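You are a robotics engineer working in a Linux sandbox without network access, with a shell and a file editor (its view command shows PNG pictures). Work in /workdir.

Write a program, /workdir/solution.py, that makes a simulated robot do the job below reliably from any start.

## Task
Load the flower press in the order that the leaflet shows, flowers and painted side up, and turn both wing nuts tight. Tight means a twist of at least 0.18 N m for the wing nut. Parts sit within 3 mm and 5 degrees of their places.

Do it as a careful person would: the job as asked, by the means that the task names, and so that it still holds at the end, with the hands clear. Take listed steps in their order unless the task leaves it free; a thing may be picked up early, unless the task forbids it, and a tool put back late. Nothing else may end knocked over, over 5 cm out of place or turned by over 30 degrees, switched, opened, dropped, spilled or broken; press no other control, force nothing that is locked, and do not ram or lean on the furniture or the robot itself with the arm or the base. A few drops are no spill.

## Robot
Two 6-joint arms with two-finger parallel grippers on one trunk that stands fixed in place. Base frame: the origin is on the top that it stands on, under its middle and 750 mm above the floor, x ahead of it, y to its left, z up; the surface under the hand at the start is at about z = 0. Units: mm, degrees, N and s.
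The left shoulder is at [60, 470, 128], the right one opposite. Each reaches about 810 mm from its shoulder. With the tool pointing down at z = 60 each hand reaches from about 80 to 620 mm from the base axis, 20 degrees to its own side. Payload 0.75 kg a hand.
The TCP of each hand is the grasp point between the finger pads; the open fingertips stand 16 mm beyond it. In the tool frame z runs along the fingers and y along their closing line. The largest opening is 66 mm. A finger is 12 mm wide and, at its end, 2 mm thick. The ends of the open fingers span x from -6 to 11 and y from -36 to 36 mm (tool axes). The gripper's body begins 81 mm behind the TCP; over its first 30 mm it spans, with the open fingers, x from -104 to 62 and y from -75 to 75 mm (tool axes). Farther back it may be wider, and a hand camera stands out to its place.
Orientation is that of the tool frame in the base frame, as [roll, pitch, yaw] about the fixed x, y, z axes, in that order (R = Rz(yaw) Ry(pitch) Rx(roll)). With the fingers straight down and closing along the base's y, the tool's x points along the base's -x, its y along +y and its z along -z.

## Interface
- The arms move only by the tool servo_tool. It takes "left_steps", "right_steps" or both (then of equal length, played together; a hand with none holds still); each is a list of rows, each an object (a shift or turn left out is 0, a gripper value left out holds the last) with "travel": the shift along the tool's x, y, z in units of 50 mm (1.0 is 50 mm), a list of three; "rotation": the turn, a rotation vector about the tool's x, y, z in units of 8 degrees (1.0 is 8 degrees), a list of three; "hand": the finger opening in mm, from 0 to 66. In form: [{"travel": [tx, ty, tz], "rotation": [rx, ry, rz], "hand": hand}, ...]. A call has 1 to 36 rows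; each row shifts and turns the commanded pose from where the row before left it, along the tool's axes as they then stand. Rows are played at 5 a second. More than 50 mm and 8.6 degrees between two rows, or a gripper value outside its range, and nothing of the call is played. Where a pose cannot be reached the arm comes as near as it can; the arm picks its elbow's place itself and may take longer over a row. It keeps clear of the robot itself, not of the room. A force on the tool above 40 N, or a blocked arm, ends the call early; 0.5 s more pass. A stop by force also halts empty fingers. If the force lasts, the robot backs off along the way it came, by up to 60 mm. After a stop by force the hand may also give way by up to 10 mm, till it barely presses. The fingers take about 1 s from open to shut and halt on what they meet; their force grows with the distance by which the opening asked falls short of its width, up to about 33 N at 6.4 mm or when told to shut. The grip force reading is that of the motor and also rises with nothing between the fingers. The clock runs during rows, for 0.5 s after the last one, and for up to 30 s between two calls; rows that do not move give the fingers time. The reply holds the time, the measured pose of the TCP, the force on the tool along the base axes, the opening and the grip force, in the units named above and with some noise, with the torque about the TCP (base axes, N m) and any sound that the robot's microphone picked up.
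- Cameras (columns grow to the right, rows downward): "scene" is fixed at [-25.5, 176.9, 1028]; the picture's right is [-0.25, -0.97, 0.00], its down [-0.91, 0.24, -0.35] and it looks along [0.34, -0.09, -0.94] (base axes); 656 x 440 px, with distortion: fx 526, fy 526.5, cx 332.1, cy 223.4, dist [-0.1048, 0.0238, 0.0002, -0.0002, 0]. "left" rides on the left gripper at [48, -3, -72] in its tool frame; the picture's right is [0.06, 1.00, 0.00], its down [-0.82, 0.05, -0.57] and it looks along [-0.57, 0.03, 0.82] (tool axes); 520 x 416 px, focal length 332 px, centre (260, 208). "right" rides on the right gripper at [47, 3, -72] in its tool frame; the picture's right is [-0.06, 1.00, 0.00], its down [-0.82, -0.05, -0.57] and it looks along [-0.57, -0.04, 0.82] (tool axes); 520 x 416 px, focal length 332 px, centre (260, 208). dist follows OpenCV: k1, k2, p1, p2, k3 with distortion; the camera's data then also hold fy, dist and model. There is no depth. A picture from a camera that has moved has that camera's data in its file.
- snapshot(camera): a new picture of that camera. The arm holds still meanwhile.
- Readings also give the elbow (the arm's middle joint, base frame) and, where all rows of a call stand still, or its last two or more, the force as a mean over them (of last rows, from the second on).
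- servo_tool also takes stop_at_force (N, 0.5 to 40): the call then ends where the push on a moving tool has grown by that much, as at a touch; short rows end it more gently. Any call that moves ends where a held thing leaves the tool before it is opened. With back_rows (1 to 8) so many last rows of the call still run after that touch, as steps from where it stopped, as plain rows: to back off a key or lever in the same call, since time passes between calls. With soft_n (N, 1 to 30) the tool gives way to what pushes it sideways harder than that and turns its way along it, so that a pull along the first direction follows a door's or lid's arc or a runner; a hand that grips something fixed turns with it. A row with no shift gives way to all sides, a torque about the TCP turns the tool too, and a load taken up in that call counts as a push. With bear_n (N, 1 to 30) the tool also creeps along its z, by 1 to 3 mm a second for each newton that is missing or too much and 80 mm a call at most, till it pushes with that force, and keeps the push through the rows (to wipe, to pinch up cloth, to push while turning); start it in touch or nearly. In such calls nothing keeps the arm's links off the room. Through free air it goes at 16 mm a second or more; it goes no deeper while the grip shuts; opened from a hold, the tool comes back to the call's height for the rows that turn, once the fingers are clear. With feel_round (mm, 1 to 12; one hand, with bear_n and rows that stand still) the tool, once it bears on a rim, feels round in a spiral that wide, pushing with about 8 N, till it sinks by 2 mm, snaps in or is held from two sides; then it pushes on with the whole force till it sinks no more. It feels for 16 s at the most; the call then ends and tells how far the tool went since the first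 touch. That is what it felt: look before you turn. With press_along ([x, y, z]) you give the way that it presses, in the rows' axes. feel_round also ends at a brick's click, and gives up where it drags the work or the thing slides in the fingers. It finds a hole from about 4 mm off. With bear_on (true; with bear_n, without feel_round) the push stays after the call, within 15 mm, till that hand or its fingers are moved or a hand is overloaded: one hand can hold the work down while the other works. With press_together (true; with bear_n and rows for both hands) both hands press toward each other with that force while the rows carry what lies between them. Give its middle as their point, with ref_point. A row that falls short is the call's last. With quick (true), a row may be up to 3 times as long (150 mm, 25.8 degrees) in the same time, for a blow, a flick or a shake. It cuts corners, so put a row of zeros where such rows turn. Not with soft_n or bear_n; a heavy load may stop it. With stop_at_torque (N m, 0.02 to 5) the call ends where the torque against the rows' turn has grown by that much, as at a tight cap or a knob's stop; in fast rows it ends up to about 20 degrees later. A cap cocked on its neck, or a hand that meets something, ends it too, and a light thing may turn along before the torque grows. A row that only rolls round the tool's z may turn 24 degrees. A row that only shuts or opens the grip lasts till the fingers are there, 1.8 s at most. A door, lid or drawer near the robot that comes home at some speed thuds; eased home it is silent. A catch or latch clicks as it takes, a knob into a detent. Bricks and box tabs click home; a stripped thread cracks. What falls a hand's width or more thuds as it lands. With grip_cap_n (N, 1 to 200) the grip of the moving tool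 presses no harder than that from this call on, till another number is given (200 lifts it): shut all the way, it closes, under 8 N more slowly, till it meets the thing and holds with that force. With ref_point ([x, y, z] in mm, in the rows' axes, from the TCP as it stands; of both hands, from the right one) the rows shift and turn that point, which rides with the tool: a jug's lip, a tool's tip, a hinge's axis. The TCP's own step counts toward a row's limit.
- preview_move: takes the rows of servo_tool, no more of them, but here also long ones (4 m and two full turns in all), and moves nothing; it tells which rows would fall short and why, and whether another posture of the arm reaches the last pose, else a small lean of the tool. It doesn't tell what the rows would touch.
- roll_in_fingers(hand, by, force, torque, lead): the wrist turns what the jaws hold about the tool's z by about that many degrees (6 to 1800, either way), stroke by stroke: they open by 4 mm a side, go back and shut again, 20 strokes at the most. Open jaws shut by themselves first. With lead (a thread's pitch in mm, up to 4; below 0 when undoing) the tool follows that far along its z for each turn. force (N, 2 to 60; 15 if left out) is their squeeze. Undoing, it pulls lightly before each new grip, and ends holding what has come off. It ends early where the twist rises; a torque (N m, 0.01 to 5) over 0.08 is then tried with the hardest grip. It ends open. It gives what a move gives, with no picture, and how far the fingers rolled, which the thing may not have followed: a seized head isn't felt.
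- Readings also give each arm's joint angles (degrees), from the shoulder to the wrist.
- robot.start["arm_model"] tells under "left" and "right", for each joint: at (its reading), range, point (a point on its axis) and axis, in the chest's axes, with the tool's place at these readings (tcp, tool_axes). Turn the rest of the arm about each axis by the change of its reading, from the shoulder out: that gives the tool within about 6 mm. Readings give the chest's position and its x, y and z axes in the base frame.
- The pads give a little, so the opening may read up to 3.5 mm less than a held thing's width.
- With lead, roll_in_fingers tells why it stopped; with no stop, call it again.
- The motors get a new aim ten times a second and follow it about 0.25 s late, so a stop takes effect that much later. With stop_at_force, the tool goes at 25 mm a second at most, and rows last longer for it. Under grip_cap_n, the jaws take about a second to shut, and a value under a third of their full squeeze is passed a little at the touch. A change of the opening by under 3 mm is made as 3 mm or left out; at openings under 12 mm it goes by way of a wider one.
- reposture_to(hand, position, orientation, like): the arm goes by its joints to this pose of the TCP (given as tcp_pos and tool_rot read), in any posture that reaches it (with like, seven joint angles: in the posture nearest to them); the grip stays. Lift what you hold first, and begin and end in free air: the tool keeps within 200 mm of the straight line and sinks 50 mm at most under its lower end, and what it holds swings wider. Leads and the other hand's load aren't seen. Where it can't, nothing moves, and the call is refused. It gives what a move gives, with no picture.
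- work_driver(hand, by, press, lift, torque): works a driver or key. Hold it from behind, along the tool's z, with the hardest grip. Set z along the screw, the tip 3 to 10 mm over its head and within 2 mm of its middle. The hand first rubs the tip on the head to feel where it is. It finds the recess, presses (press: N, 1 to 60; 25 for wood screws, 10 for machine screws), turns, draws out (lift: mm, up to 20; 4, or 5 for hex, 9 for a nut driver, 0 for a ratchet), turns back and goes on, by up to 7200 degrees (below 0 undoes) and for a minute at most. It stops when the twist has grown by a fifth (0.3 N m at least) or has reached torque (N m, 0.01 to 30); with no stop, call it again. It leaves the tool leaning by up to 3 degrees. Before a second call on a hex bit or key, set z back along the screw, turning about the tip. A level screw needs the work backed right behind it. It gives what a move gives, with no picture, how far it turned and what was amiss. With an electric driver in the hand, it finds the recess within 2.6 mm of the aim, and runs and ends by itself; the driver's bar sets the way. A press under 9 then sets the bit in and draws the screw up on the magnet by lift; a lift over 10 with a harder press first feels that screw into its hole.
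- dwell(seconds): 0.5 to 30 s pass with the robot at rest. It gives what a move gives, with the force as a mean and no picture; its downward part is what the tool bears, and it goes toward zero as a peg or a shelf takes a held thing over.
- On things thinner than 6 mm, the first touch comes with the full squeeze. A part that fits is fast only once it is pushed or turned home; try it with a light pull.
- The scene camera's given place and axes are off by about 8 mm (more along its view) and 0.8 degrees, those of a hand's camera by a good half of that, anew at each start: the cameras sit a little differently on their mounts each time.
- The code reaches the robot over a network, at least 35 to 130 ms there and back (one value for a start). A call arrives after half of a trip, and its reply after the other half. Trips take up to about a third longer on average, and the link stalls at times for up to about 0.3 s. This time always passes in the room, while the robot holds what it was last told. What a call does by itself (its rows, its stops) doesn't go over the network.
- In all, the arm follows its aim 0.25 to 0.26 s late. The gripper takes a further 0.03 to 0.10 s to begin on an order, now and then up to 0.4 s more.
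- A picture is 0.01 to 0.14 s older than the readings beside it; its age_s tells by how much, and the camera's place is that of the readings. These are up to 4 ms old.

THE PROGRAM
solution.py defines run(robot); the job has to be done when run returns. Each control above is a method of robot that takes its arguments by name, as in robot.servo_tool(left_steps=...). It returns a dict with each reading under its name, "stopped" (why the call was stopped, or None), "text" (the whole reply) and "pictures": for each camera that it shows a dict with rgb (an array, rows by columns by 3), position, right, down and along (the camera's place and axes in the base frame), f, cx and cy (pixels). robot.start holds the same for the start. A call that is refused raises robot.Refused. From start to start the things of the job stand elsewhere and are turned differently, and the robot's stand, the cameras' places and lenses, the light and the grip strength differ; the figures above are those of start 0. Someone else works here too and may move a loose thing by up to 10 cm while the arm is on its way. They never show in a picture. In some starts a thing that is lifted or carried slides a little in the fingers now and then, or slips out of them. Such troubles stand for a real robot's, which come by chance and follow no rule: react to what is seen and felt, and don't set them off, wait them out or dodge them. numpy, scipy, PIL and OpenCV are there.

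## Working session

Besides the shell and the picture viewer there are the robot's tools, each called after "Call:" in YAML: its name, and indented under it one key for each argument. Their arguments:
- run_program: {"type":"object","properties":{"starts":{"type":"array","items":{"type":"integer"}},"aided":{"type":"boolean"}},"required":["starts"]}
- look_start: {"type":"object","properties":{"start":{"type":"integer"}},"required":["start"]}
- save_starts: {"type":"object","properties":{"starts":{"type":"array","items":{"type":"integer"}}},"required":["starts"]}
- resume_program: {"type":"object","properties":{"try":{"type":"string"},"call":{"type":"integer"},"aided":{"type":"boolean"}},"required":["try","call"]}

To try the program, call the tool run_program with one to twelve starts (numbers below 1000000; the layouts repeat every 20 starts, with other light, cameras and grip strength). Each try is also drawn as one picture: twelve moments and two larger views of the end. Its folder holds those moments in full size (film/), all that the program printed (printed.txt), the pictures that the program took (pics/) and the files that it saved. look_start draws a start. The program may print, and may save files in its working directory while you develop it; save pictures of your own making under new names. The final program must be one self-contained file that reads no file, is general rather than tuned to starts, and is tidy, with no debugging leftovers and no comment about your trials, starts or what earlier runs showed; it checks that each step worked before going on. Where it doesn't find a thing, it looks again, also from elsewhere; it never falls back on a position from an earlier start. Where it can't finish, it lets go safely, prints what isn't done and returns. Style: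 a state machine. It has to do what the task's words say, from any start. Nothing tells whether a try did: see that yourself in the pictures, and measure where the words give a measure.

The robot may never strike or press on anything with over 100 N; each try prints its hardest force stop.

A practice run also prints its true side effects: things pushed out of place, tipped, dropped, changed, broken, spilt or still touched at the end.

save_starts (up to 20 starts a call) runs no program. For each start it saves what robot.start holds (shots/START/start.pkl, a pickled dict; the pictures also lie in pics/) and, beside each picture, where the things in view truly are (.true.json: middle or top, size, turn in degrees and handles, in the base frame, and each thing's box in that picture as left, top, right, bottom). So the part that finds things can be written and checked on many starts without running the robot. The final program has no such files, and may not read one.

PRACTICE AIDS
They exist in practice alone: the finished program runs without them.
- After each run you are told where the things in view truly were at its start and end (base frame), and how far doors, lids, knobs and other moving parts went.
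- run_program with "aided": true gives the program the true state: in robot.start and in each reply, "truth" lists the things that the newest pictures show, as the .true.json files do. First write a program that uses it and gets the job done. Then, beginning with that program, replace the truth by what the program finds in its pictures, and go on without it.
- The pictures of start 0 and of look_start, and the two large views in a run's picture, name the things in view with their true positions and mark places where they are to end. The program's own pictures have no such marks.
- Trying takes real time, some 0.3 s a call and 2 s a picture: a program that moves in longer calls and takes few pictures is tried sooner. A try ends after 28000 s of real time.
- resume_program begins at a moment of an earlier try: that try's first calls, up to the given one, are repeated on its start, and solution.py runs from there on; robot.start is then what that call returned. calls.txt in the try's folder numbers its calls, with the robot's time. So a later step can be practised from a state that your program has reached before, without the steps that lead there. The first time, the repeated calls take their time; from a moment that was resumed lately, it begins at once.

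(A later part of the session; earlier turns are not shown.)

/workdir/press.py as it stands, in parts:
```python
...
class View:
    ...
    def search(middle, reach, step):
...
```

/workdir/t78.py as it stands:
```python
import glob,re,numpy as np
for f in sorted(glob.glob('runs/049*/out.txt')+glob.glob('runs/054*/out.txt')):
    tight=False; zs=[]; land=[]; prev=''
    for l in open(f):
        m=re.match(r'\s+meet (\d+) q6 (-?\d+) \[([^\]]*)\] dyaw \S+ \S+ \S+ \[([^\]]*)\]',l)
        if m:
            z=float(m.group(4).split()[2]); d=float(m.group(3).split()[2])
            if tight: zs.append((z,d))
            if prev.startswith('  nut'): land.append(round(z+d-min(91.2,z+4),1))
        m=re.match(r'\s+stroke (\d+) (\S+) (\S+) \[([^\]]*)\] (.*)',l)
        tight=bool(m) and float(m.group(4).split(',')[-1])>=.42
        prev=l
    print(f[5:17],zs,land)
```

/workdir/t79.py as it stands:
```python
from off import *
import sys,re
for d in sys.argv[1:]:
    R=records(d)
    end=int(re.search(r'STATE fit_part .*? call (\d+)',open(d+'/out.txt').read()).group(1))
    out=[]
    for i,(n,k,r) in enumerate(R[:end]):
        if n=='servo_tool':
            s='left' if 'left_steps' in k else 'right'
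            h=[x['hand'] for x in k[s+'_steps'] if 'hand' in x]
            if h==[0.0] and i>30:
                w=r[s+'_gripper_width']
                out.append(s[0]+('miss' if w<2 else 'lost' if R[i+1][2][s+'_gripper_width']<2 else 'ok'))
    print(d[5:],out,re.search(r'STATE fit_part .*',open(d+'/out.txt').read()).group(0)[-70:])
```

Call:
run_program:
  starts: [140,141,142,143,144,145,147,148,149,150,151,153]
  aided: true

```text
start 140: the program ran to its end; ended at 1348 s after 743 calls; force stops 0; side effects: none; picture: runs/057_start140/film.png
truly, at the start (base frame, mm): flower press base middle [343.0, -36.0, 41.0], turned 4.0 degrees; corrugated card middle [241.0, 291.0, 16.0], turned -84.0 degrees; lavender blotter middle [395.0, -220.0, 16.0], turned -91.0 degrees; corrugated card middle [315.0, 297.0, 16.0], turned -85.0 degrees; fern blotter middle [245.0, -220.0, 16.0], turned -90.0 degrees; corrugated card middle [391.0, 304.0, 16.0], turned -86.0 degrees; daisy blotter middle [319.0, -220.0, 16.0], turned -89.0 degrees; corrugated card middle [464.0, 310.0, 16.0], turned -87.0 degrees; painted top board middle [469.0, -220.0, 19.0], turned -90.0 degrees; bobbin spacer middle [344.0, 447.0, 12.0], turned -91.0 degrees; bobbin spacer middle [390.0, 429.0, 12.0], turned 105.0 degrees; wing nut middle [356.0, -377.0, 12.0], turned -28.0 degrees; wing nut middle [549.0, -217.0, 6.0], turned 83.0 degrees; card tray middle [350.0, 335.0, 7.0], turned -85.0 degrees; blotter tray middle [357.0, -255.0, 9.0], turned -90.0 degrees; press leaflet middle [630.0, 50.0, 133.0], turned -90.0 degrees
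truly, at the end (base frame, mm): flower press base middle [342.0, -36.0, 41.0], turned 4.0 degrees; corrugated card middle [342.0, -36.0, 18.0], turned 4.0 degrees; lavender blotter middle [342.0, -35.0, 22.0], turned -176.0 degrees; corrugated card middle [342.0, -36.0, 26.0], turned 4.0 degrees; fern blotter middle [342.0, -35.0, 30.0], turned -176.0 degrees; corrugated card middle [342.0, -36.0, 34.0], turned 4.0 degrees; daisy blotter middle [342.0, -34.0, 38.0], turned -176.0 degrees; corrugated card middle [342.0, -36.0, 42.0], turned 4.0 degrees; painted top board middle [341.0, -36.0, 49.0], turned -177.0 degrees; bobbin spacer middle [274.0, -41.0, 60.0], turned -18.0 degrees; washer middle [274.0, -41.0, 68.0], turned 161.0 degrees; bobbin spacer middle [409.0, -31.0, 60.0], turned 117.0 degrees; washer middle [409.0, -31.0, 68.0], turned -109.0 degrees; wing nut middle [274.0, -40.0, 79.0], turned -115.0 degrees; wing nut middle [410.0, -31.0, 79.0], turned -117.0 degrees; blotter tray middle [357.0, -258.0, 9.0], turned -90.0 degrees
The card is in its place.
The lavender is in its place.
The card is in its place.
The fern is in its place.
The card is in its place.
The daisy is in its place.
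The card is in its place.
The board is in its place.
The spacer is in its place.
The spacer is in its place.
The washer is in its place.
The washer is in its place.
The nut is in its place.
The nut is in its place.
The near nut is tight: the wrist reads 0.45 N m.
The far nut is tight: the wrist reads 0.47 N m.
The near nut is tight: the wrist reads 0.47 N m.
The press is loaded and tight.

start 141: the program ran to its end; ended at 1578 s after 859 calls; force stops 0; side effects: none; picture: runs/057_start141/film.png
truly, at the start (base frame, mm): flower press base middle [374.0, -65.0, 41.0], turned -160.0 degrees; corrugated card middle [222.0, 215.0, 16.0], turned -89.0 degrees; lavender blotter middle [389.0, -293.0, 16.0], turned -91.0 degrees; corrugated card middle [296.0, 214.0, 16.0], turned -90.0 degrees; fern blotter middle [239.0, -293.0, 16.0], turned -90.0 degrees; corrugated card middle [372.0, 214.0, 16.0], turned -91.0 degrees; daisy blotter middle [313.0, -293.0, 16.0], turned -89.0 degrees; corrugated card middle [446.0, 213.0, 16.0], turned -92.0 degrees; painted top board middle [463.0, -293.0, 19.0], turned -90.0 degrees; bobbin spacer middle [386.0, 401.0, 7.0], turned 44.0 degrees; washer middle [241.0, -423.0, 15.0], turned -90.0 degrees; bobbin spacer middle [310.0, 334.0, 12.0], turned -9.0 degrees; washer middle [296.0, -423.0, 15.0], turned -90.0 degrees; wing nut middle [349.0, -449.0, 12.0], turned 108.0 degrees; blotter tray middle [351.0, -328.0, 9.0], turned -90.0 degrees; card tray middle [334.0, 249.0, 7.0], turned -91.0 degrees
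truly, at the end (base frame, mm): flower press base middle [371.0, -66.0, 41.0], turned -161.0 degrees; corrugated card middle [372.0, -67.0, 18.0], turned 20.0 degrees; lavender blotter middle [371.0, -66.0, 22.0], turned -161.0 degrees; corrugated card middle [372.0, -67.0, 26.0], turned 20.0 degrees; fern blotter middle [372.0, -66.0, 30.0], turned -160.0 degrees; corrugated card middle [372.0, -67.0, 34.0], turned 20.0 degrees; daisy blotter middle [371.0, -66.0, 38.0], turned -161.0 degrees; corrugated card middle [372.0, -66.0, 42.0], turned 19.0 degrees; painted top board middle [370.0, -67.0, 49.0], turned -162.0 degrees; bobbin spacer middle [435.0, -44.0, 60.0], turned 71.0 degrees; washer middle [307.0, -89.0, 68.0], turned -163.0 degrees; bobbin spacer middle [306.0, -89.0, 60.0], turned 40.0 degrees; washer middle [436.0, -44.0, 68.0], turned -99.0 degrees; wing nut middle [435.0, -44.0, 79.0], turned -110.0 degrees; wing nut middle [307.0, -89.0, 79.0], turned -95.0 degrees; card tray middle [335.0, 250.0, 7.0], turned -91.0 degrees
The card is in its place.
The lavender is in its place.
The card is in its place.
The fern is in its place.
The card is in its place.
The daisy is in its place.
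The card is in its place.
The board is in its place.
fit_part: the spacer was missed
The spacer is in its place.
The spacer is in its place.
The washer is in its place.
The washer is in its place.
The nut is in its place.
pass_nut: the left hand cannot reach [ 271. -125.  110.]
The nut is in its place.
The near nut is tight: the wrist reads 0.43 N m.
The far nut is tight: the wrist reads 0.58 N m.
The near nut is tight: the wrist reads 0.44 N m.
The press is loaded and tight.

start 142: the program ran to its end; ended at 1276 s after 714 calls; force stops 0; side effects: none; picture: runs/057_start142/film.png
truly, at the start (base frame, mm): flower press base middle [304.0, 21.0, 41.0], turned -134.0 degrees; corrugated card middle [245.0, 320.0, 16.0], turned -89.0 degrees; lavender blotter middle [395.0, -220.0, 16.0], turned -91.0 degrees; corrugated card middle [319.0, 320.0, 16.0], turned -89.0 degrees; fern blotter middle [245.0, -220.0, 16.0], turned -90.0 degrees; corrugated card middle [395.0, 320.0, 16.0], turned -91.0 degrees; daisy blotter middle [319.0, -220.0, 16.0], turned -89.0 degrees; corrugated card middle [469.0, 320.0, 16.0], turned -91.0 degrees; painted top board middle [469.0, -220.0, 19.0], turned -90.0 degrees; bobbin spacer middle [297.0, 450.0, 12.0], turned -90.0 degrees; bobbin spacer middle [429.0, 502.0, 7.0], turned -131.0 degrees; wing nut middle [406.0, -367.0, 12.0], turned 71.0 degrees; blotter tray middle [357.0, -255.0, 9.0], turned -90.0 degrees; card tray middle [357.0, 355.0, 7.0], turned -90.0 degrees; press leaflet middle [630.0, 50.0, 133.0], turned -90.0 degrees
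truly, at the end (base frame, mm): flower press base middle [297.0, 12.0, 41.0], turned -134.0 degrees; corrugated card middle [298.0, 12.0, 18.0], turned 46.0 degrees; lavender blotter middle [297.0, 12.0, 22.0], turned -134.0 degrees; corrugated card middle [296.0, 12.0, 26.0], turned 46.0 degrees; fern blotter middle [297.0, 13.0, 30.0], turned -134.0 degrees; corrugated card middle [298.0, 12.0, 34.0], turned 46.0 degrees; daisy blotter middle [297.0, 13.0, 38.0], turned -134.0 degrees; corrugated card middle [297.0, 11.0, 42.0], turned 46.0 degrees; painted top board middle [297.0, 12.0, 49.0], turned -134.0 degrees; bobbin spacer middle [344.0, 61.0, 60.0], turned -40.0 degrees; washer middle [343.0, 61.0, 68.0], turned -135.0 degrees; bobbin spacer middle [250.0, -37.0, 60.0], turned -2.0 degrees; washer middle [250.0, -37.0, 68.0], turned -144.0 degrees; wing nut middle [344.0, 61.0, 79.0], turned -63.0 degrees; wing nut middle [250.0, -37.0, 79.0], turned -71.0 degrees; blotter tray middle [357.0, -258.0, 9.0], turned -89.0 degrees
The card is in its place.
The lavender is in its place.
The card is in its place.
The fern is in its place.
The card is in its place.
The daisy is in its place.
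The card is in its place.
The board is in its place.
The spacer is in its place.
The spacer is in its place.
The washer is in its place.
The washer is in its place.
The nut is in its place.
The nut is in its place.
The near nut is tight: the wrist reads 0.42 N m.
The far nut is tight: the wrist reads 0.43 N m.
The near nut is tight: the wrist reads 0.49 N m.
The press is loaded and tight.

start 143: the program ran to its end; ended at 1465 s after 803 calls; force stops 0; side effects: none; picture: runs/057_start143/film.png
truly, at the start (base frame, mm): flower press base middle [294.0, -68.0, 41.0], turned 74.0 degrees; corrugated card middle [245.0, 220.0, 16.0], turned -89.0 degrees; lavender blotter middle [395.0, -320.0, 16.0], turned -91.0 degrees; corrugated card middle [319.0, 220.0, 16.0], turned -90.0 degrees; fern blotter middle [245.0, -320.0, 16.0], turned -90.0 degrees; corrugated card middle [395.0, 220.0, 16.0], turned -91.0 degrees; daisy blotter middle [319.0, -320.0, 16.0], turned -89.0 degrees; corrugated card middle [469.0, 220.0, 16.0], turned -92.0 degrees; painted top board middle [469.0, -320.0, 19.0], turned -90.0 degrees; bobbin spacer middle [465.0, 400.0, 7.0], turned -47.0 degrees; washer middle [247.0, -450.0, 15.0], turned -90.0 degrees; bobbin spacer middle [386.0, 370.0, 12.0], turned -90.0 degrees; washer middle [302.0, -450.0, 15.0], turned -90.0 degrees; wing nut middle [340.0, -445.0, 12.0], turned 135.0 degrees; wing nut middle [533.0, -335.0, 6.0], turned 9.0 degrees; card tray middle [357.0, 255.0, 7.0], turned -90.0 degrees
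truly, at the end (base frame, mm): flower press base middle [285.0, -60.0, 41.0], turned 75.0 degrees; corrugated card middle [285.0, -61.0, 18.0], turned 74.0 degrees; lavender blotter middle [284.0, -60.0, 22.0], turned -106.0 degrees; corrugated card middle [286.0, -60.0, 42.0], turned 74.0 degrees; fern blotter middle [285.0, -60.0, 30.0], turned -106.0 degrees; corrugated card middle [286.0, -60.0, 26.0], turned 74.0 degrees; daisy blotter middle [285.0, -60.0, 38.0], turned -106.0 degrees; corrugated card middle [286.0, -60.0, 34.0], turned 74.0 degrees; painted top board middle [286.0, -60.0, 49.0], turned -106.0 degrees; bobbin spacer middle [266.0, -126.0, 60.0], turned 103.0 degrees; washer middle [266.0, -126.0, 68.0], turned 46.0 degrees; bobbin spacer middle [303.0, 4.0, 60.0], turned 80.0 degrees; washer middle [303.0, 4.0, 68.0], turned -19.0 degrees; wing nut middle [267.0, -126.0, 79.0], turned -53.0 degrees; wing nut middle [303.0, 5.0, 79.0], turned -51.0 degrees; card tray middle [363.0, 260.0, 7.0], turned -91.0 degrees
The card is in its place.
The lavender is in its place.
fit_part: the base is not where it was
The card is in its place.
The fern is in its place.
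The card is in its place.
The daisy is in its place.
The card is in its place.
The board is in its place.
The spacer is in its place.
The spacer is in its place.
The washer is in its place.
The washer is in its place.
The nut is in its place.
The nut is in its place.
The near nut is tight: the wrist reads 0.50 N m.
The far nut is tight: the wrist reads 0.44 N m.
The near nut is tight: the wrist reads 0.46 N m.
The press is loaded and tight.

start 144: the program ran to its end; ended at 1297 s after 729 calls; force stops 0; side effects: none; picture: runs/057_start144/film.png
truly, at the start (base frame, mm): flower press base middle [277.0, 19.0, 41.0], turned -30.0 degrees; corrugated card middle [247.0, 286.0, 16.0], turned -86.0 degrees; lavender blotter middle [392.0, -258.0, 16.0], turned -91.0 degrees; corrugated card middle [321.0, 289.0, 16.0], turned -87.0 degrees; fern blotter middle [242.0, -258.0, 16.0], turned -90.0 degrees; corrugated card middle [397.0, 292.0, 16.0], turned -88.0 degrees; daisy blotter middle [316.0, -258.0, 16.0], turned -89.0 degrees; corrugated card middle [470.0, 296.0, 16.0], turned -89.0 degrees; painted top board middle [466.0, -257.0, 19.0], turned -90.0 degrees; bobbin spacer middle [293.0, 418.0, 12.0], turned -88.0 degrees; washer middle [245.0, -388.0, 15.0], turned -90.0 degrees; bobbin spacer middle [377.0, 435.0, 12.0], turned 113.0 degrees; washer middle [300.0, -388.0, 15.0], turned -90.0 degrees; wing nut middle [551.0, -210.0, 6.0], turned 99.0 degrees; blotter tray middle [355.0, -293.0, 9.0], turned -90.0 degrees; card tray middle [357.0, 326.0, 7.0], turned -88.0 degrees
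truly, at the end (base frame, mm): flower press base middle [271.0, 16.0, 41.0], turned -31.0 degrees; corrugated card middle [272.0, 15.0, 18.0], turned -31.0 degrees; lavender blotter middle [272.0, 16.0, 22.0], turned 150.0 degrees; corrugated card middle [272.0, 15.0, 26.0], turned -31.0 degrees; fern blotter middle [272.0, 17.0, 30.0], turned 149.0 degrees; corrugated card middle [272.0, 15.0, 34.0], turned -31.0 degrees; daisy blotter middle [272.0, 17.0, 38.0], turned 150.0 degrees; corrugated card middle [272.0, 16.0, 42.0], turned -30.0 degrees; painted top board middle [271.0, 16.0, 49.0], turned 149.0 degrees; bobbin spacer middle [329.0, -19.0, 60.0], turned -53.0 degrees; washer middle [329.0, -18.0, 68.0], turned 171.0 degrees; bobbin spacer middle [212.0, 51.0, 60.0], turned 35.0 degrees; washer middle [212.0, 51.0, 68.0], turned -145.0 degrees; wing nut middle [213.0, 51.0, 79.0], turned -147.0 degrees; wing nut middle [330.0, -18.0, 79.0], turned -146.0 degrees; blotter tray middle [354.0, -295.0, 9.0], turned -90.0 degrees
The card is in its place.
The lavender is in its place.
The card is in its place.
The fern is in its place.
The card is in its place.
The daisy is in its place.
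The card is in its place.
The board is in its place.
The spacer is in its place.
The spacer is in its place.
The washer is in its place.
The washer is in its place.
The nut is in its place.
The nut is in its place.
The near nut is tight: the wrist reads 0.43 N m.
The far nut is tight: the wrist reads 0.43 N m.
The near nut is tight: the wrist reads 0.47 N m.
The press is loaded and tight.

start 145: the program ran to its end; ended at 1301 s after 719 calls; force stops 0; side effects: none; picture: runs/057_start145/film.png
truly, at the start (base frame, mm): flower press base middle [285.0, 87.0, 41.0], turned -153.0 degrees; corrugated card middle [229.0, 323.0, 16.0], turned -92.0 degrees; lavender blotter middle [395.0, -220.0, 16.0], turned -91.0 degrees; corrugated card middle [303.0, 318.0, 16.0], turned -93.0 degrees; fern blotter middle [245.0, -220.0, 16.0], turned -90.0 degrees; corrugated card middle [379.0, 313.0, 16.0], turned -94.0 degrees; daisy blotter middle [319.0, -220.0, 16.0], turned -89.0 degrees; corrugated card middle [453.0, 308.0, 16.0], turned -95.0 degrees; painted top board middle [469.0, -220.0, 19.0], turned -90.0 degrees; bobbin spacer middle [290.0, 449.0, 12.0], turned -94.0 degrees; washer middle [247.0, -350.0, 15.0], turned -90.0 degrees; bobbin spacer middle [401.0, 465.0, 12.0], turned -4.0 degrees; washer middle [302.0, -350.0, 15.0], turned -90.0 degrees; wing nut middle [377.0, -348.0, 15.0], turned -10.0 degrees; wing nut middle [466.0, -346.0, 12.0], turned -90.0 degrees; card tray middle [343.0, 350.0, 7.0], turned -94.0 degrees
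truly, at the end (base frame, mm): flower press base middle [280.0, 78.0, 41.0], turned -153.0 degrees; corrugated card middle [281.0, 78.0, 18.0], turned 27.0 degrees; lavender blotter middle [280.0, 79.0, 22.0], turned -153.0 degrees; corrugated card middle [280.0, 78.0, 26.0], turned 27.0 degrees; fern blotter middle [281.0, 78.0, 30.0], turned -152.0 degrees; corrugated card middle [280.0, 77.0, 34.0], turned 27.0 degrees; daisy blotter middle [280.0, 79.0, 38.0], turned -153.0 degrees; corrugated card middle [281.0, 78.0, 42.0], turned 27.0 degrees; painted top board middle [280.0, 78.0, 49.0], turned -153.0 degrees; bobbin spacer middle [220.0, 47.0, 60.0], turned -66.0 degrees; washer middle [219.0, 47.0, 68.0], turned -82.0 degrees; bobbin spacer middle [339.0, 109.0, 60.0], turned 112.0 degrees; washer middle [340.0, 110.0, 68.0], turned -87.0 degrees; wing nut middle [220.0, 47.0, 79.0], turned -89.0 degrees; wing nut middle [340.0, 110.0, 79.0], turned -90.0 degrees; blotter tray middle [357.0, -256.0, 9.0], turned -90.0 degrees
The card is in its place.
The lavender is in its place.
The card is in its place.
The fern is in its place.
The card is in its place.
The daisy is in its place.
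The card is in its place.
The board is in its place.
The spacer is in its place.
The spacer is in its place.
The washer is in its place.
The washer is in its place.
The nut is in its place.
The nut is in its place.
The near nut is tight: the wrist reads 0.45 N m.
The far nut is tight: the wrist reads 0.49 N m.
The near nut is tight: the wrist reads 0.45 N m.
The press is loaded and tight.

start 147: the program ran to its end; ended at 1413 s after 761 calls; force stops 0; side effects: none; picture: runs/057_start147/film.png
truly, at the start (base frame, mm): flower press base middle [282.0, -72.0, 41.0], turned -148.0 degrees; corrugated card middle [233.0, 221.0, 16.0], turned -90.0 degrees; lavender blotter middle [396.0, -298.0, 16.0], turned -94.0 degrees; corrugated card middle [307.0, 220.0, 16.0], turned -91.0 degrees; fern blotter middle [246.0, -290.0, 16.0], turned -93.0 degrees; corrugated card middle [383.0, 219.0, 16.0], turned -92.0 degrees; daisy blotter middle [320.0, -294.0, 16.0], turned -92.0 degrees; corrugated card middle [457.0, 217.0, 16.0], turned -93.0 degrees; painted top board middle [470.0, -302.0, 19.0], turned -93.0 degrees; washer middle [242.0, -420.0, 15.0], turned -93.0 degrees; bobbin spacer middle [344.0, 340.0, 12.0], turned 164.0 degrees; washer middle [297.0, -423.0, 15.0], turned -93.0 degrees; wing nut middle [390.0, -436.0, 12.0], turned 94.0 degrees; wing nut middle [567.0, -385.0, 6.0], turned -172.0 degrees; blotter tray middle [357.0, -331.0, 9.0], turned -93.0 degrees; card tray middle [346.0, 254.0, 7.0], turned -91.0 degrees
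truly, at the end (base frame, mm): flower press base middle [277.0, -69.0, 41.0], turned -148.0 degrees; corrugated card middle [277.0, -71.0, 18.0], turned 33.0 degrees; lavender blotter middle [276.0, -70.0, 22.0], turned -148.0 degrees; corrugated card middle [278.0, -70.0, 26.0], turned 32.0 degrees; fern blotter middle [277.0, -69.0, 30.0], turned -148.0 degrees; corrugated card middle [278.0, -70.0, 34.0], turned 32.0 degrees; daisy blotter middle [277.0, -69.0, 38.0], turned -148.0 degrees; corrugated card middle [277.0, -71.0, 42.0], turned 32.0 degrees; painted top board middle [278.0, -70.0, 49.0], turned -148.0 degrees; bobbin spacer middle [220.0, -106.0, 60.0], turned -38.0 degrees; washer middle [220.0, -106.0, 68.0], turned -80.0 degrees; bobbin spacer middle [335.0, -34.0, 60.0], turned -136.0 degrees; washer middle [334.0, -34.0, 68.0], turned -80.0 degrees; wing nut middle [335.0, -33.0, 79.0], turned -83.0 degrees; wing nut middle [220.0, -106.0, 79.0], turned -88.0 degrees; card tray middle [345.0, 257.0, 7.0], turned -91.0 degrees
The card is in its place.
The lavender is in its place.
The card is in its place.
The fern is in its place.
The card is in its place.
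The daisy is in its place.
The card is in its place.
The board is in its place.
The spacer is in its place.
The spacer is in its place.
The washer is in its place.
The washer is in its place.
The nut is in its place.
The nut is in its place.
The near nut is tight: the wrist reads 0.42 N m.
The far nut is tight: the wrist reads 0.42 N m.
The near nut is tight: the wrist reads 0.53 N m.
The press is loaded and tight.

start 148: the program ran to its end; ended at 1457 s after 809 calls; force stops 0; side effects: none; picture: runs/057_start148/film.png
truly, at the start (base frame, mm): flower press base middle [270.0, -50.0, 41.0], turned -148.0 degrees; corrugated card middle [227.0, 222.0, 16.0], turned -81.0 degrees; lavender blotter middle [395.0, -270.0, 16.0], turned -91.0 degrees; corrugated card middle [301.0, 232.0, 16.0], turned -82.0 degrees; fern blotter middle [245.0, -270.0, 16.0], turned -90.0 degrees; corrugated card middle [376.0, 241.0, 16.0], turned -83.0 degrees; daisy blotter middle [319.0, -270.0, 16.0], turned -89.0 degrees; corrugated card middle [449.0, 251.0, 16.0], turned -84.0 degrees; painted top board middle [469.0, -270.0, 19.0], turned -90.0 degrees; bobbin spacer middle [328.0, 390.0, 12.0], turned -39.0 degrees; washer middle [247.0, -400.0, 15.0], turned -90.0 degrees; bobbin spacer middle [332.0, 348.0, 12.0], turned -63.0 degrees; washer middle [302.0, -400.0, 15.0], turned -90.0 degrees; wing nut middle [358.0, -415.0, 12.0], turned 44.0 degrees; wing nut middle [573.0, -309.0, 6.0], turned -140.0 degrees; blotter tray middle [357.0, -305.0, 9.0], turned -90.0 degrees
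truly, at the end (base frame, mm): flower press base middle [267.0, -45.0, 41.0], turned -148.0 degrees; corrugated card middle [268.0, -45.0, 18.0], turned 32.0 degrees; lavender blotter middle [267.0, -44.0, 22.0], turned -148.0 degrees; corrugated card middle [268.0, -46.0, 26.0], turned 32.0 degrees; fern blotter middle [267.0, -44.0, 30.0], turned -148.0 degrees; corrugated card middle [268.0, -45.0, 34.0], turned 32.0 degrees; daisy blotter middle [266.0, -46.0, 38.0], turned -149.0 degrees; corrugated card middle [267.0, -45.0, 42.0], turned 32.0 degrees; painted top board middle [267.0, -45.0, 49.0], turned -149.0 degrees; bobbin spacer middle [324.0, -10.0, 60.0], turned 57.0 degrees; washer middle [324.0, -9.0, 68.0], turned -156.0 degrees; bobbin spacer middle [208.0, -81.0, 60.0], turned 44.0 degrees; washer middle [209.0, -81.0, 68.0], turned 4.0 degrees; wing nut middle [324.0, -9.0, 79.0], turned -77.0 degrees; wing nut middle [209.0, -81.0, 79.0], turned -86.0 degrees; card tray middle [335.0, 272.0, 7.0], turned -83.0 degrees
The card is in its place.
The lavender is in its place.
The card is in its place.
The fern is in its place.
The card is in its place.
The daisy is in its place.
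The card is in its place.
The board is in its place.
The spacer is in its place.
The spacer is in its place.
The washer is in its place.
The washer is in its place.
The nut is in its place.
The nut is in its place.
tighten: the wrist was stopped while turning a nut
The near nut is tight: the wrist reads 0.48 N m.
The far nut is tight: the wrist reads 0.42 N m.
The near nut is tight: the wrist reads 0.42 N m.
The press is loaded and tight.

start 149: the program ran to its end; ended at 1214 s after 698 calls; force stops 0; side effects: none; picture: runs/057_start149/film.png
truly, at the start (base frame, mm): flower press base middle [295.0, -61.0, 41.0], turned 151.0 degrees; corrugated card middle [243.0, 210.0, 16.0], turned -88.0 degrees; lavender blotter middle [398.0, -297.0, 16.0], turned -92.0 degrees; corrugated card middle [317.0, 210.0, 16.0], turned -89.0 degrees; fern blotter middle [248.0, -295.0, 16.0], turned -91.0 degrees; corrugated card middle [393.0, 211.0, 16.0], turned -90.0 degrees; daisy blotter middle [322.0, -296.0, 16.0], turned -90.0 degrees; corrugated card middle [467.0, 212.0, 16.0], turned -91.0 degrees; painted top board middle [472.0, -298.0, 19.0], turned -91.0 degrees; washer middle [248.0, -425.0, 15.0], turned -91.0 degrees; bobbin spacer middle [374.0, 400.0, 7.0], turned 81.0 degrees; washer middle [303.0, -426.0, 15.0], turned -91.0 degrees; wing nut middle [378.0, -425.0, 15.0], turned -11.0 degrees; wing nut middle [527.0, -444.0, 8.0], turned -152.0 degrees; blotter tray middle [359.0, -331.0, 9.0], turned -91.0 degrees; card tray middle [355.0, 246.0, 7.0], turned -89.0 degrees
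truly, at the end (base frame, mm): flower press base middle [288.0, -57.0, 41.0], turned 151.0 degrees; corrugated card middle [288.0, -58.0, 18.0], turned -28.0 degrees; lavender blotter middle [289.0, -58.0, 22.0], turned 151.0 degrees; corrugated card middle [288.0, -58.0, 26.0], turned -29.0 degrees; fern blotter middle [289.0, -58.0, 30.0], turned 151.0 degrees; corrugated card middle [288.0, -59.0, 34.0], turned -29.0 degrees; daisy blotter middle [289.0, -57.0, 38.0], turned 151.0 degrees; corrugated card middle [289.0, -59.0, 42.0], turned -29.0 degrees; painted top board middle [288.0, -58.0, 49.0], turned 151.0 degrees; bobbin spacer middle [228.0, -25.0, 60.0], turned -97.0 degrees; washer middle [228.0, -26.0, 68.0], turned 153.0 degrees; bobbin spacer middle [347.0, -90.0, 60.0], turned 128.0 degrees; washer middle [347.0, -90.0, 68.0], turned -135.0 degrees; wing nut middle [228.0, -25.0, 79.0], turned -148.0 degrees; wing nut middle [348.0, -90.0, 79.0], turned -144.0 degrees; card tray middle [353.0, 246.0, 7.0], turned -89.0 degrees
The card is in its place.
The lavender is in its place.
The card is in its place.
The fern is in its place.
The card is in its place.
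The daisy is in its place.
The card is in its place.
The board is in its place.
The spacer is in its place.
The spacer is in its place.
The washer is in its place.
The washer is in its place.
The nut is in its place.
The nut is in its place.
The near nut is tight: the wrist reads 0.45 N m.
The far nut is tight: the wrist reads 0.48 N m.
The near nut is tight: the wrist reads 0.49 N m.
The press is loaded and tight.

start 150: the program ran to its end; ended at 1358 s after 732 calls; force stops 0; side effects: none; picture: runs/057_start150/film.png
truly, at the start (base frame, mm): flower press base middle [295.0, -10.0, 41.0], turned -177.0 degrees; corrugated card middle [233.0, 228.0, 16.0], turned -94.0 degrees; lavender blotter middle [395.0, -320.0, 16.0], turned -91.0 degrees; corrugated card middle [307.0, 221.0, 16.0], turned -95.0 degrees; fern blotter middle [245.0, -320.0, 16.0], turned -90.0 degrees; corrugated card middle [383.0, 213.0, 16.0], turned -96.0 degrees; daisy blotter middle [319.0, -320.0, 16.0], turned -89.0 degrees; corrugated card middle [456.0, 206.0, 16.0], turned -97.0 degrees; painted top board middle [469.0, -320.0, 19.0], turned -90.0 degrees; bobbin spacer middle [298.0, 352.0, 12.0], turned -96.0 degrees; washer middle [247.0, -450.0, 15.0], turned -90.0 degrees; bobbin spacer middle [388.0, 370.0, 12.0], turned -41.0 degrees; washer middle [302.0, -450.0, 15.0], turned -90.0 degrees; wing nut middle [377.0, -448.0, 15.0], turned -10.0 degrees; wing nut middle [609.0, -418.0, 6.0], turned 148.0 degrees; card tray middle [348.0, 252.0, 7.0], turned -96.0 degrees
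truly, at the end (base frame, mm): flower press base middle [273.0, -8.0, 41.0], turned 173.0 degrees; corrugated card middle [273.0, -9.0, 18.0], turned -7.0 degrees; lavender blotter middle [274.0, -9.0, 22.0], turned 172.0 degrees; corrugated card middle [273.0, -9.0, 26.0], turned -7.0 degrees; fern blotter middle [274.0, -9.0, 30.0], turned 172.0 degrees; corrugated card middle [273.0, -9.0, 34.0], turned -8.0 degrees; daisy blotter middle [274.0, -9.0, 38.0], turned 173.0 degrees; corrugated card middle [273.0, -9.0, 42.0], turned -8.0 degrees; painted top board middle [274.0, -8.0, 49.0], turned 172.0 degrees; bobbin spacer middle [204.0, 1.0, 60.0], turned -79.0 degrees; washer middle [205.0, 0.0, 68.0], turned -34.0 degrees; bobbin spacer middle [340.0, -17.0, 60.0], turned 46.0 degrees; washer middle [340.0, -17.0, 68.0], turned -56.0 degrees; wing nut middle [205.0, 1.0, 79.0], turned -126.0 degrees; wing nut middle [340.0, -17.0, 79.0], turned -121.0 degrees; card tray middle [349.0, 253.0, 7.0], turned -95.0 degrees
The card is in its place.
The lavender is in its place.
The card is in its place.
The fern is in its place.
The card is in its place.
The daisy is in its place.
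The card is in its place.
The board is in its place.
The spacer is in its place.
The spacer is in its place.
The washer is in its place.
The washer is in its place.
The nut is in its place.
The nut is in its place.
The near nut is tight: the wrist reads 0.47 N m.
The far nut is tight: the wrist reads 0.48 N m.
The near nut is tight: the wrist reads 0.47 N m.
The press is loaded and tight.

start 151: the program ran to its end; ended at 1460 s after 823 calls; force stops 0; side effects: none; picture: runs/057_start151/film.png
truly, at the start (base frame, mm): flower press base middle [269.0, 21.0, 41.0], turned 122.0 degrees; corrugated card middle [216.0, 313.0, 16.0], turned -93.0 degrees; lavender blotter middle [395.0, -220.0, 16.0], turned -91.0 degrees; corrugated card middle [290.0, 307.0, 16.0], turned -94.0 degrees; fern blotter middle [245.0, -220.0, 16.0], turned -90.0 degrees; corrugated card middle [365.0, 301.0, 16.0], turned -95.0 degrees; daisy blotter middle [319.0, -220.0, 16.0], turned -89.0 degrees; corrugated card middle [439.0, 295.0, 16.0], turned -96.0 degrees; painted top board middle [469.0, -220.0, 19.0], turned -90.0 degrees; bobbin spacer middle [340.0, 448.0, 12.0], turned 4.0 degrees; bobbin spacer middle [293.0, 501.0, 7.0], turned 178.0 degrees; wing nut middle [400.0, -400.0, 7.0], turned 180.0 degrees; wing nut middle [420.0, -464.0, 7.0], turned -171.0 degrees; blotter tray middle [357.0, -255.0, 9.0], turned -90.0 degrees; card tray middle [330.0, 339.0, 7.0], turned -95.0 degrees; press leaflet middle [623.0, 112.0, 133.0], turned -90.0 degrees
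truly, at the end (base frame, mm): flower press base middle [268.0, 20.0, 41.0], turned 122.0 degrees; corrugated card middle [267.0, 20.0, 18.0], turned -58.0 degrees; lavender blotter middle [268.0, 21.0, 22.0], turned 122.0 degrees; corrugated card middle [267.0, 19.0, 26.0], turned -58.0 degrees; fern blotter middle [268.0, 20.0, 30.0], turned 122.0 degrees; corrugated card middle [268.0, 20.0, 34.0], turned -58.0 degrees; daisy blotter middle [268.0, 20.0, 38.0], turned 122.0 degrees; corrugated card middle [267.0, 20.0, 42.0], turned -58.0 degrees; painted top board middle [267.0, 20.0, 49.0], turned 122.0 degrees; bobbin spacer middle [232.0, 78.0, 60.0], turned -36.0 degrees; washer middle [304.0, -38.0, 68.0], turned 143.0 degrees; bobbin spacer middle [303.0, -38.0, 60.0], turned 99.0 degrees; washer middle [232.0, 78.0, 68.0], turned 144.0 degrees; wing nut middle [304.0, -38.0, 79.0], turned 175.0 degrees; wing nut middle [232.0, 78.0, 79.0], turned -173.0 degrees; blotter tray middle [357.0, -256.0, 9.0], turned -90.0 degrees
The card is in its place.
The lavender is in its place.
The card is in its place.
The fern is in its place.
The card is in its place.
The daisy is in its place.
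The card is in its place.
The board is in its place.
The spacer is in its place.
The spacer is in its place.
The washer is in its place.
The washer is in its place.
fit_nut: the nut sits askew in the fingers
The nut is in its place.
The nut is in its place.
The near nut is tight: the wrist reads 0.42 N m.
The far nut is tight: the wrist reads 0.61 N m.
The near nut is tight: the wrist reads 0.46 N m.
The press is loaded and tight.

start 153: the program ran to its end; ended at 1329 s after 712 calls; force stops 0; side effects: none; picture: runs/057_start153/film.png
truly, at the start (base frame, mm): flower press base middle [339.0, 128.0, 41.0], turned 20.0 degrees; corrugated card middle [245.0, 320.0, 16.0], turned -89.0 degrees; lavender blotter middle [395.0, -220.0, 16.0], turned -91.0 degrees; corrugated card middle [319.0, 320.0, 16.0], turned -89.0 degrees; fern blotter middle [245.0, -220.0, 16.0], turned -90.0 degrees; corrugated card middle [395.0, 320.0, 16.0], turned -91.0 degrees; daisy blotter middle [319.0, -220.0, 16.0], turned -89.0 degrees; corrugated card middle [469.0, 320.0, 16.0], turned -91.0 degrees; painted top board middle [469.0, -220.0, 19.0], turned -90.0 degrees; bobbin spacer middle [297.0, 450.0, 12.0], turned -90.0 degrees; washer middle [247.0, -350.0, 15.0], turned -90.0 degrees; bobbin spacer middle [374.0, 500.0, 7.0], turned -114.0 degrees; washer middle [302.0, -350.0, 15.0], turned -90.0 degrees; wing nut middle [396.0, -340.0, 12.0], turned -171.0 degrees; wing nut middle [607.0, -357.0, 6.0], turned -57.0 degrees; card tray middle [357.0, 355.0, 7.0], turned -90.0 degrees
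truly, at the end (base frame, mm): flower press base middle [334.0, 123.0, 41.0], turned 19.0 degrees; corrugated card middle [334.0, 123.0, 18.0], turned 19.0 degrees; lavender blotter middle [334.0, 124.0, 22.0], turned -161.0 degrees; corrugated card middle [335.0, 124.0, 26.0], turned 19.0 degrees; fern blotter middle [334.0, 124.0, 30.0], turned -161.0 degrees; corrugated card middle [333.0, 122.0, 34.0], turned 18.0 degrees; daisy blotter middle [334.0, 124.0, 38.0], turned -162.0 degrees; corrugated card middle [334.0, 123.0, 42.0], turned 18.0 degrees; painted top board middle [333.0, 123.0, 49.0], turned -162.0 degrees; bobbin spacer middle [398.0, 144.0, 60.0], turned -65.0 degrees; washer middle [269.0, 101.0, 68.0], turned -165.0 degrees; bobbin spacer middle [269.0, 102.0, 60.0], turned -7.0 degrees; washer middle [398.0, 144.0, 68.0], turned 128.0 degrees; wing nut middle [269.0, 101.0, 79.0], turned -104.0 degrees; wing nut middle [398.0, 145.0, 79.0], turned -93.0 degrees; blotter tray middle [357.0, -257.0, 9.0], turned -90.0 degrees
The card is in its place.
The lavender is in its place.
The card is in its place.
The fern is in its place.
The card is in its place.
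The daisy is in its place.
The card is in its place.
The board is in its place.
The spacer is in its place.
The spacer is in its place.
The washer is in its place.
The washer is in its place.
The nut is in its place.
The nut is in its place.
The near nut is tight: the wrist reads 0.48 N m.
The far nut is tight: the wrist reads 0.47 N m.
The near nut is tight: the wrist reads 0.49 N m.
The press is loaded and tight.
```

```bash
cd /workdir && cp -r src old/src_057 && python3 t79.py runs/057_* | cut -c1-140; for s in 141 143 148 151; do echo == $s; grep -B5 -A3 TROUBLE runs/057_start$s/out.txt | cut -c1-230; done
```

```text
057_start140 ['rok', 'rok'] ll 83 real 214 [270.64  11.25  -7.54] [([274.0, 11.0, 41.0], -7.0, 0)]
057_start141 ['rok', 'rok'] l 82 real 216 [277.07  10.29  -8.81] [([273.0, 11.0, 41.0], 171.0, 0)]
057_start142 ['lok', 'rok', 'lok'] 89 real 212 [269.27  -7.64   7.73] [([274.0, -12.0, 41.0], -172.0, 0)]
057_start143 ['rok', 'lok', 'rok'] all 96 real 245 [270.33  -3.21   7.05] [([271.0, -2.0, 41.0], 7.0, 0)]
057_start144 ['lok', 'rok'] l 83 real 217 [269.56  12.69  -9.89] [([266.0, 10.0, 41.0], -10.0, 0)]
057_start145 ['lok', 'lok'] ll 81 real 213 [268.3    2.97  -5.03] [([271.0, 1.0, 41.0], 175.0, 0)]
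057_start147 ['rok', 'rok']  84 real 198 [273.78  -2.27   3.08] [([269.0, -3.0, 41.0], -177.0, 0)]
057_start148 ['rok'] 73 real 180 [261.98  -5.43  10.09] [([263.0, -10.0, 41.0], -170.0, 0)]
057_start149 ['rok'] ll 74 real 177 [279.49   6.27  -6.05] [([271.0, 6.0, 41.0], 174.0, 0)]
057_start150 ['rok'] ll 76 real 196 [267.05   5.18  -0.78] [([267.0, 4.0, 41.0], 180.0, 0)]
057_start151 ['rok', 'lok', 'lok'] ll 91 real 223 [262.91   0.54  -6.98] [([265.0, 1.0, 41.0], 173.0, 0)]
057_start153 ['lok', 'lok', 'lok'] call 92 real 228 [271.66  -0.47   2.71] [([272.0, 2.0, 41.0], 3.0, 0)]
== 141
  end [21.18 14.58] 0.87 69.0 [ 3.5  -0.29 -2.24  0.04  2.15 -0.2 ]
STATE check_part ('board', 0) t 551 call 269 real 873 [278.51   9.34  -9.33] [([274.0, 8.0, 41.0], 171.0, 0)]
  ringcheck board 0.93 83.0 board [-0.2   1.31  0.74]
STATE fit_part ('spacer', 1) t 553 call 271 real 876 [278.63   9.22  -9.67] [([274.0, 8.0, 41.0], 171.0, 0)]
  ring [390.64 400.06  13.18  -0.     0.8 ] 1.0 152.0 [[386.0, 401.0, 7.0], [311.0, 335.0, 12.0]]
TROUBLE 577 call 284 fit_part the spacer was missed None
STATE check_base ('spacer', 1) t 583 call 288 real 917 [278.63   9.22  -9.67] [([274.0, 8.0, 41.0], 171.0, 0)]
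STATE fetch_base ('spacer', 1) t 585 call 290 real 920 [277.93   7.57  -9.42] [([274.0, 8.0, 41.0], 171.0, 0)]
STATE study ('spacer', 1) t 585 call 290 real 920 [277.93   7.57  -9.42] [([274.0, 8.0, 41.0], 171.0, 0)]
--
  before 937 [-0.14 -0.29  1.36] 0.89 71.0
  landed 955 [-1.25 -1.5  -1.1  -0.23 -0.22  0.16] [4.3, -1.3, 3.3]
  gripped 12.5 [ 5.   12.93 12.18] 11.8
STATE pass_nut ('nut', -1) t 962 call 480 real 1507 [277.31   7.24 -10.14] [([275.0, 6.0, 41.0], 170.0, 0)]
  pass 971 [ 1.37  1.87 -1.04 10.75 15.6  -1.47] in tool [ -1.78  -3.03  53.11 -26.6   16.61 175.3 ] 0.89 31.0 10.7
TROUBLE 971 call 483 pass_nut the left hand cannot reach [ 271. -125.  110.] None
STATE check_base ('nut', -1) t 1000 call 497 real 1554 [277.31   7.24 -10.14] [([275.0, 6.0, 41.0], 170.0, 0)]
STATE fetch_base ('nut', -1) t 1004 call 500 real 1558 [278.77   5.26 -10.06] [([275.0, 6.0, 41.0], 170.0, 0)]
STATE study ('nut', -1) t 1004 call 500 real 1558 [278.77   5.26 -10.06] [([275.0, 6.0, 41.0], 170.0, 0)]
== 143
  sunk 354 -0.2470511738954002 [-5.1, 9.9, 4.9]
  sunk 357 -0.17469390658961004 [-4.5, 8.4, 8.3]
  sunk 359 -0.08441228832727177 [-3.8, 9.6, 12.9]
  end [-0.29  0.06] 0.98 82.0 [ 4.85 -0.22  6.    0.13 -0.2   0.09]
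  grasp 361 0.95 80.0 [ 4.74 -0.24  6.02] 51.0
TROUBLE 361 call 173 fit_part the base is not where it was None
STATE check_base ('card', 0) t 379 call 183 real 535 [269.93  -4.32   6.99] [([272.0, -3.0, 41.0], 7.0, 0)]
STATE fetch_base ('card', 0) t 383 call 186 real 540 [270.42  -3.54   7.02] [([272.0, -3.0, 41.0], 7.0, 0)]
STATE study ('card', 0) t 383 call 186 real 540 [270.42  -3.54   7.02] [([272.0, -3.0, 41.0], 7.0, 0)]
== 148
  meet 1109 q6 -37 [-2.59  0.76  4.03] dyaw -0.1 0.9 56.0 [199.11 -16.37  85.48] [([266.0, -13.0, 41.0], -175.0, 0)] [([334.0, -7.0, 85.0], -85.0, 0), ([199.0, -19.0, 80.0], 141.0, 0)]
  stroke 1118 1948.1177954000607 207.0 [0.0, -0.02, 0.01, 0.05, 0.01, 0.02, -0.05, 0.07, 0.02, 0.04] None 20.0
  meet 1121 q6 -32 [-1.86 -0.29  5.39] dyaw 0.3 0.89 57.0 [199.22 -16.36  85.13] [([267.0, -13.0, 41.0], -175.0, 0)] [([334.0, -7.0, 85.0], -85.0, 0), ([199.0, -19.0, 79.0], -45.0, 0)]
  meet 1123 q6 -32 [-2.52 -1.21  3.1 ] dyaw -0.3 0.84 52.0 [199.51 -16.35  85.15] [([267.0, -13.0, 41.0], -175.0, 0)] [([334.0, -7.0, 85.0], -85.0, 0), ([199.0, -19.0, 79.0], -45.0, 0)]
  stroke 1131 2135.1177954000605 139.85714285714286 [0.0, 0.03, 0.09, 0.21, 0.38, 0.13, 0.09, 0.02] stopped in row 1 (right hand): the held thing left the tool; the commanded pose is now the measured one 19.1
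TROUBLE 1133 call 595 tighten the wrist was stopped while turning a nut None
STATE check_base None t 1144 call 601 real 2582 [266.71 -10.41   7.2 ] [([266.0, -1.0, 41.0], 178.0, 0)]
STATE fetch_base None t 1146 call 603 real 2587 [265.37   2.63  -1.73] [([266.0, -1.0, 41.0], 178.0, 0)]
STATE study None t 1146 call 603 real 2587 [265.37   2.63  -1.73] [([266.0, -1.0, 41.0], 178.0, 0)]
== 151
  near 804 -1.8649756006453657
  sunk 807 4.979069658575455 [-3.6, 6.7, -0.2]
  sunk 811 10.210543525627301 [-3.6, 8.5, -0.6]
  end [6.77] 0.5 26.0 [ 2.35  0.75  0.86 -1.86 -0.64 -0.02]
  grasp 814 0.44 23.0 [2.45 0.84 0.66] 32.3
TROUBLE 814 call 428 fit_nut the nut sits askew in the fingers None
STATE check_base ('nut', 1) t 834 call 438 real 1414 [267.03  -3.77  -7.12] [([269.0, -3.0, 41.0], 173.0, 0)]
STATE fetch_base ('nut', 1) t 838 call 441 real 1418 [266.69  -2.26  -6.67] [([269.0, -3.0, 41.0], 173.0, 0)]
STATE study ('nut', 1) t 838 call 441 real 1418 [266.69  -2.26  -6.67] [([269.0, -3.0, 41.0], 173.0, 0)]
```

```bash
cd /workdir && grep -h "stroke" runs/057_*/out.txt | awk '{print $3,$4,$0}' | grep -v "\[0.0\]" | python3 -c "
import sys,re
for l in sys.stdin:
    m=re.search(r'stroke (\d+) (\S+) (\S+) \[([^\]]*)\] (.*)',l); tw=[float(x) for x in m.group(4).split(',')]
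    if max(tw)>.2 or not m.group(5).startswith('None'): print(round(float(m.group(2))),round(float(m.group(3))),tw[-6:],m.group(5)[:40])
"; python3 t78.py | head -0; sed -i "s/glob.glob('runs\/049\*\/out.txt')+glob.glob('runs\/054\*\/out.txt')/glob.glob('runs\/057*\/out.txt')/" t78.py; python3 t78.py | cut -d']' -f1
```

```text
2087 132 [0.05, 0.01, 0.04, 0.12, 0.22, 0.45] None 21.2
2092 115 [0.0, -0.02, 0.02, 0.12, 0.05, 0.47] None 21.8
2400 26 [0.0, 0.02, 0.47] None 22.0
2124 97 [0.0, 0.06, 0.07, 0.16, 0.39, 0.43] None 20.7
2096 115 [0.0, 0.01, 0.08, 0.14, 0.01, 0.63] None 22.9
2400 26 [0.0, 0.02, 0.58] None 21.5
2400 33 [0.0, 0.01, 0.39, 0.44] None 21.5
2111 99 [0.0, 0.09, 0.04, 0.08, 0.36, 0.42] None 21.4
2117 83 [0.0, 0.02, 0.1, 0.26, 0.43] None 20.7
2400 33 [0.0, 0.03, 0.4, 0.49] None 21.4
2111 113 [0.01, 0.07, 0.17, 0.23, 0.38, 0.5] None 21.4
2100 93 [0.0, -0.01, 0.09, 0.25, 0.34, 0.44] None 20.8
2400 26 [0.0, 0.01, 0.46] None 21.2
2091 123 [0.0, 0.05, 0.01, 0.16, 0.32, 0.43] None 21.5
2089 113 [0.04, 0.08, 0.04, 0.27, 0.36, 0.43] None 22.0
2400 33 [0.0, -0.03, 0.36, 0.47] None 21.2
2118 99 [0.0, 0.02, 0.0, -0.03, 0.36, 0.45] None 21.8
2090 103 [0.0, 0.05, 0.21, 0.33, 0.4, 0.49] None 21.1
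2400 26 [0.0, 0.04, 0.45] None 21.8
2101 115 [0.08, 0.06, 0.04, 0.26, 0.34, 0.42] None 22.1
2110 85 [0.0, 0.01, 0.04, 0.33, 0.4, 0.42] None 21.6
2400 33 [0.0, 0.02, 0.38, 0.53] None 21.8
2135 140 [0.09, 0.21, 0.38, 0.13, 0.09, 0.02] stopped in row 1 (right hand): the held 
2400 34 [0.0, 0.01, 0.35, 0.48] None 22.1
2089 92 [0.0, 0.04, 0.09, 0.12, 0.42] None 22.1
2414 26 [0.0, 0.02, 0.42] None 21.4
2095 99 [0.0, 0.02, 0.02, 0.2, 0.3, 0.45] None 19.8
2096 106 [0.01, 0.08, 0.13, 0.37, 0.38, 0.48] None 21.2
2400 33 [0.0, 0.01, 0.38, 0.49] None 21.6
2129 93 [0.0, 0.03, 0.02, 0.22, 0.39, 0.47] None 21.1
2079 99 [0.0, 0.01, -0.02, 0.01, 0.4, 0.48] None 21.4
2400 33 [0.0, 0.04, 0.38, 0.47] None 21.1
2104 119 [0.0, 0.04, 0.02, 0.21, 0.33, 0.42] None 20.8
2106 111 [0.0, 0.03, 0.02, 0.2, -0.03, 0.61] None 22.1
2400 33 [0.0, 0.0, 0.4, 0.46] None 20.8
2124 100 [0.04, 0.09, 0.23, 0.36, 0.35, 0.48] None 21.3
2105 76 [0.0, 0.03, 0.05, 0.39, 0.47] None 20.6
2400 33 [0.0, -0.02, 0.36, 0.49] None 21.3
057_start140 [(83.74, 5.75), (85.45, 6.52), (84.02, 2.35)
057_start141 [(84.46, 3.04), (84.89, 4.13), (85.37, 2.23), (84.37, 5.65)
057_start142 [(85.89, 5.18), (83.35, 5.0), (85.14, 2.23)
057_start143 [(84.45, 4.1), (83.12, 7.19), (84.45, 3.38)
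057_start144 [(84.62, 4.33), (84.24, 4.77), (83.69, 4.72)
057_start145 [(84.46, 3.8), (83.83, 3.18), (84.22, 3.94)
057_start147 [(83.67, 5.54), (85.05, 8.36), (83.82, 3.92)
057_start148 [(84.83, 2.35), (84.32, 2.92), (84.72, 3.68)
057_start149 [(83.76, 4.91), (84.8, 4.93), (84.15, 3.3)
057_start150 [(84.31, 4.12), (83.72, 6.25), (84.23, 6.54)
057_start151 [(84.54, 5.32), (84.83, 3.74), (84.76, 5.09)
057_start153 [(83.42, 5.32), (85.17, 2.82), (83.75, 4.8)Exception ignored on flushing sys.stdout:
BrokenPipeError: [Errno 32] Broken pipe
```

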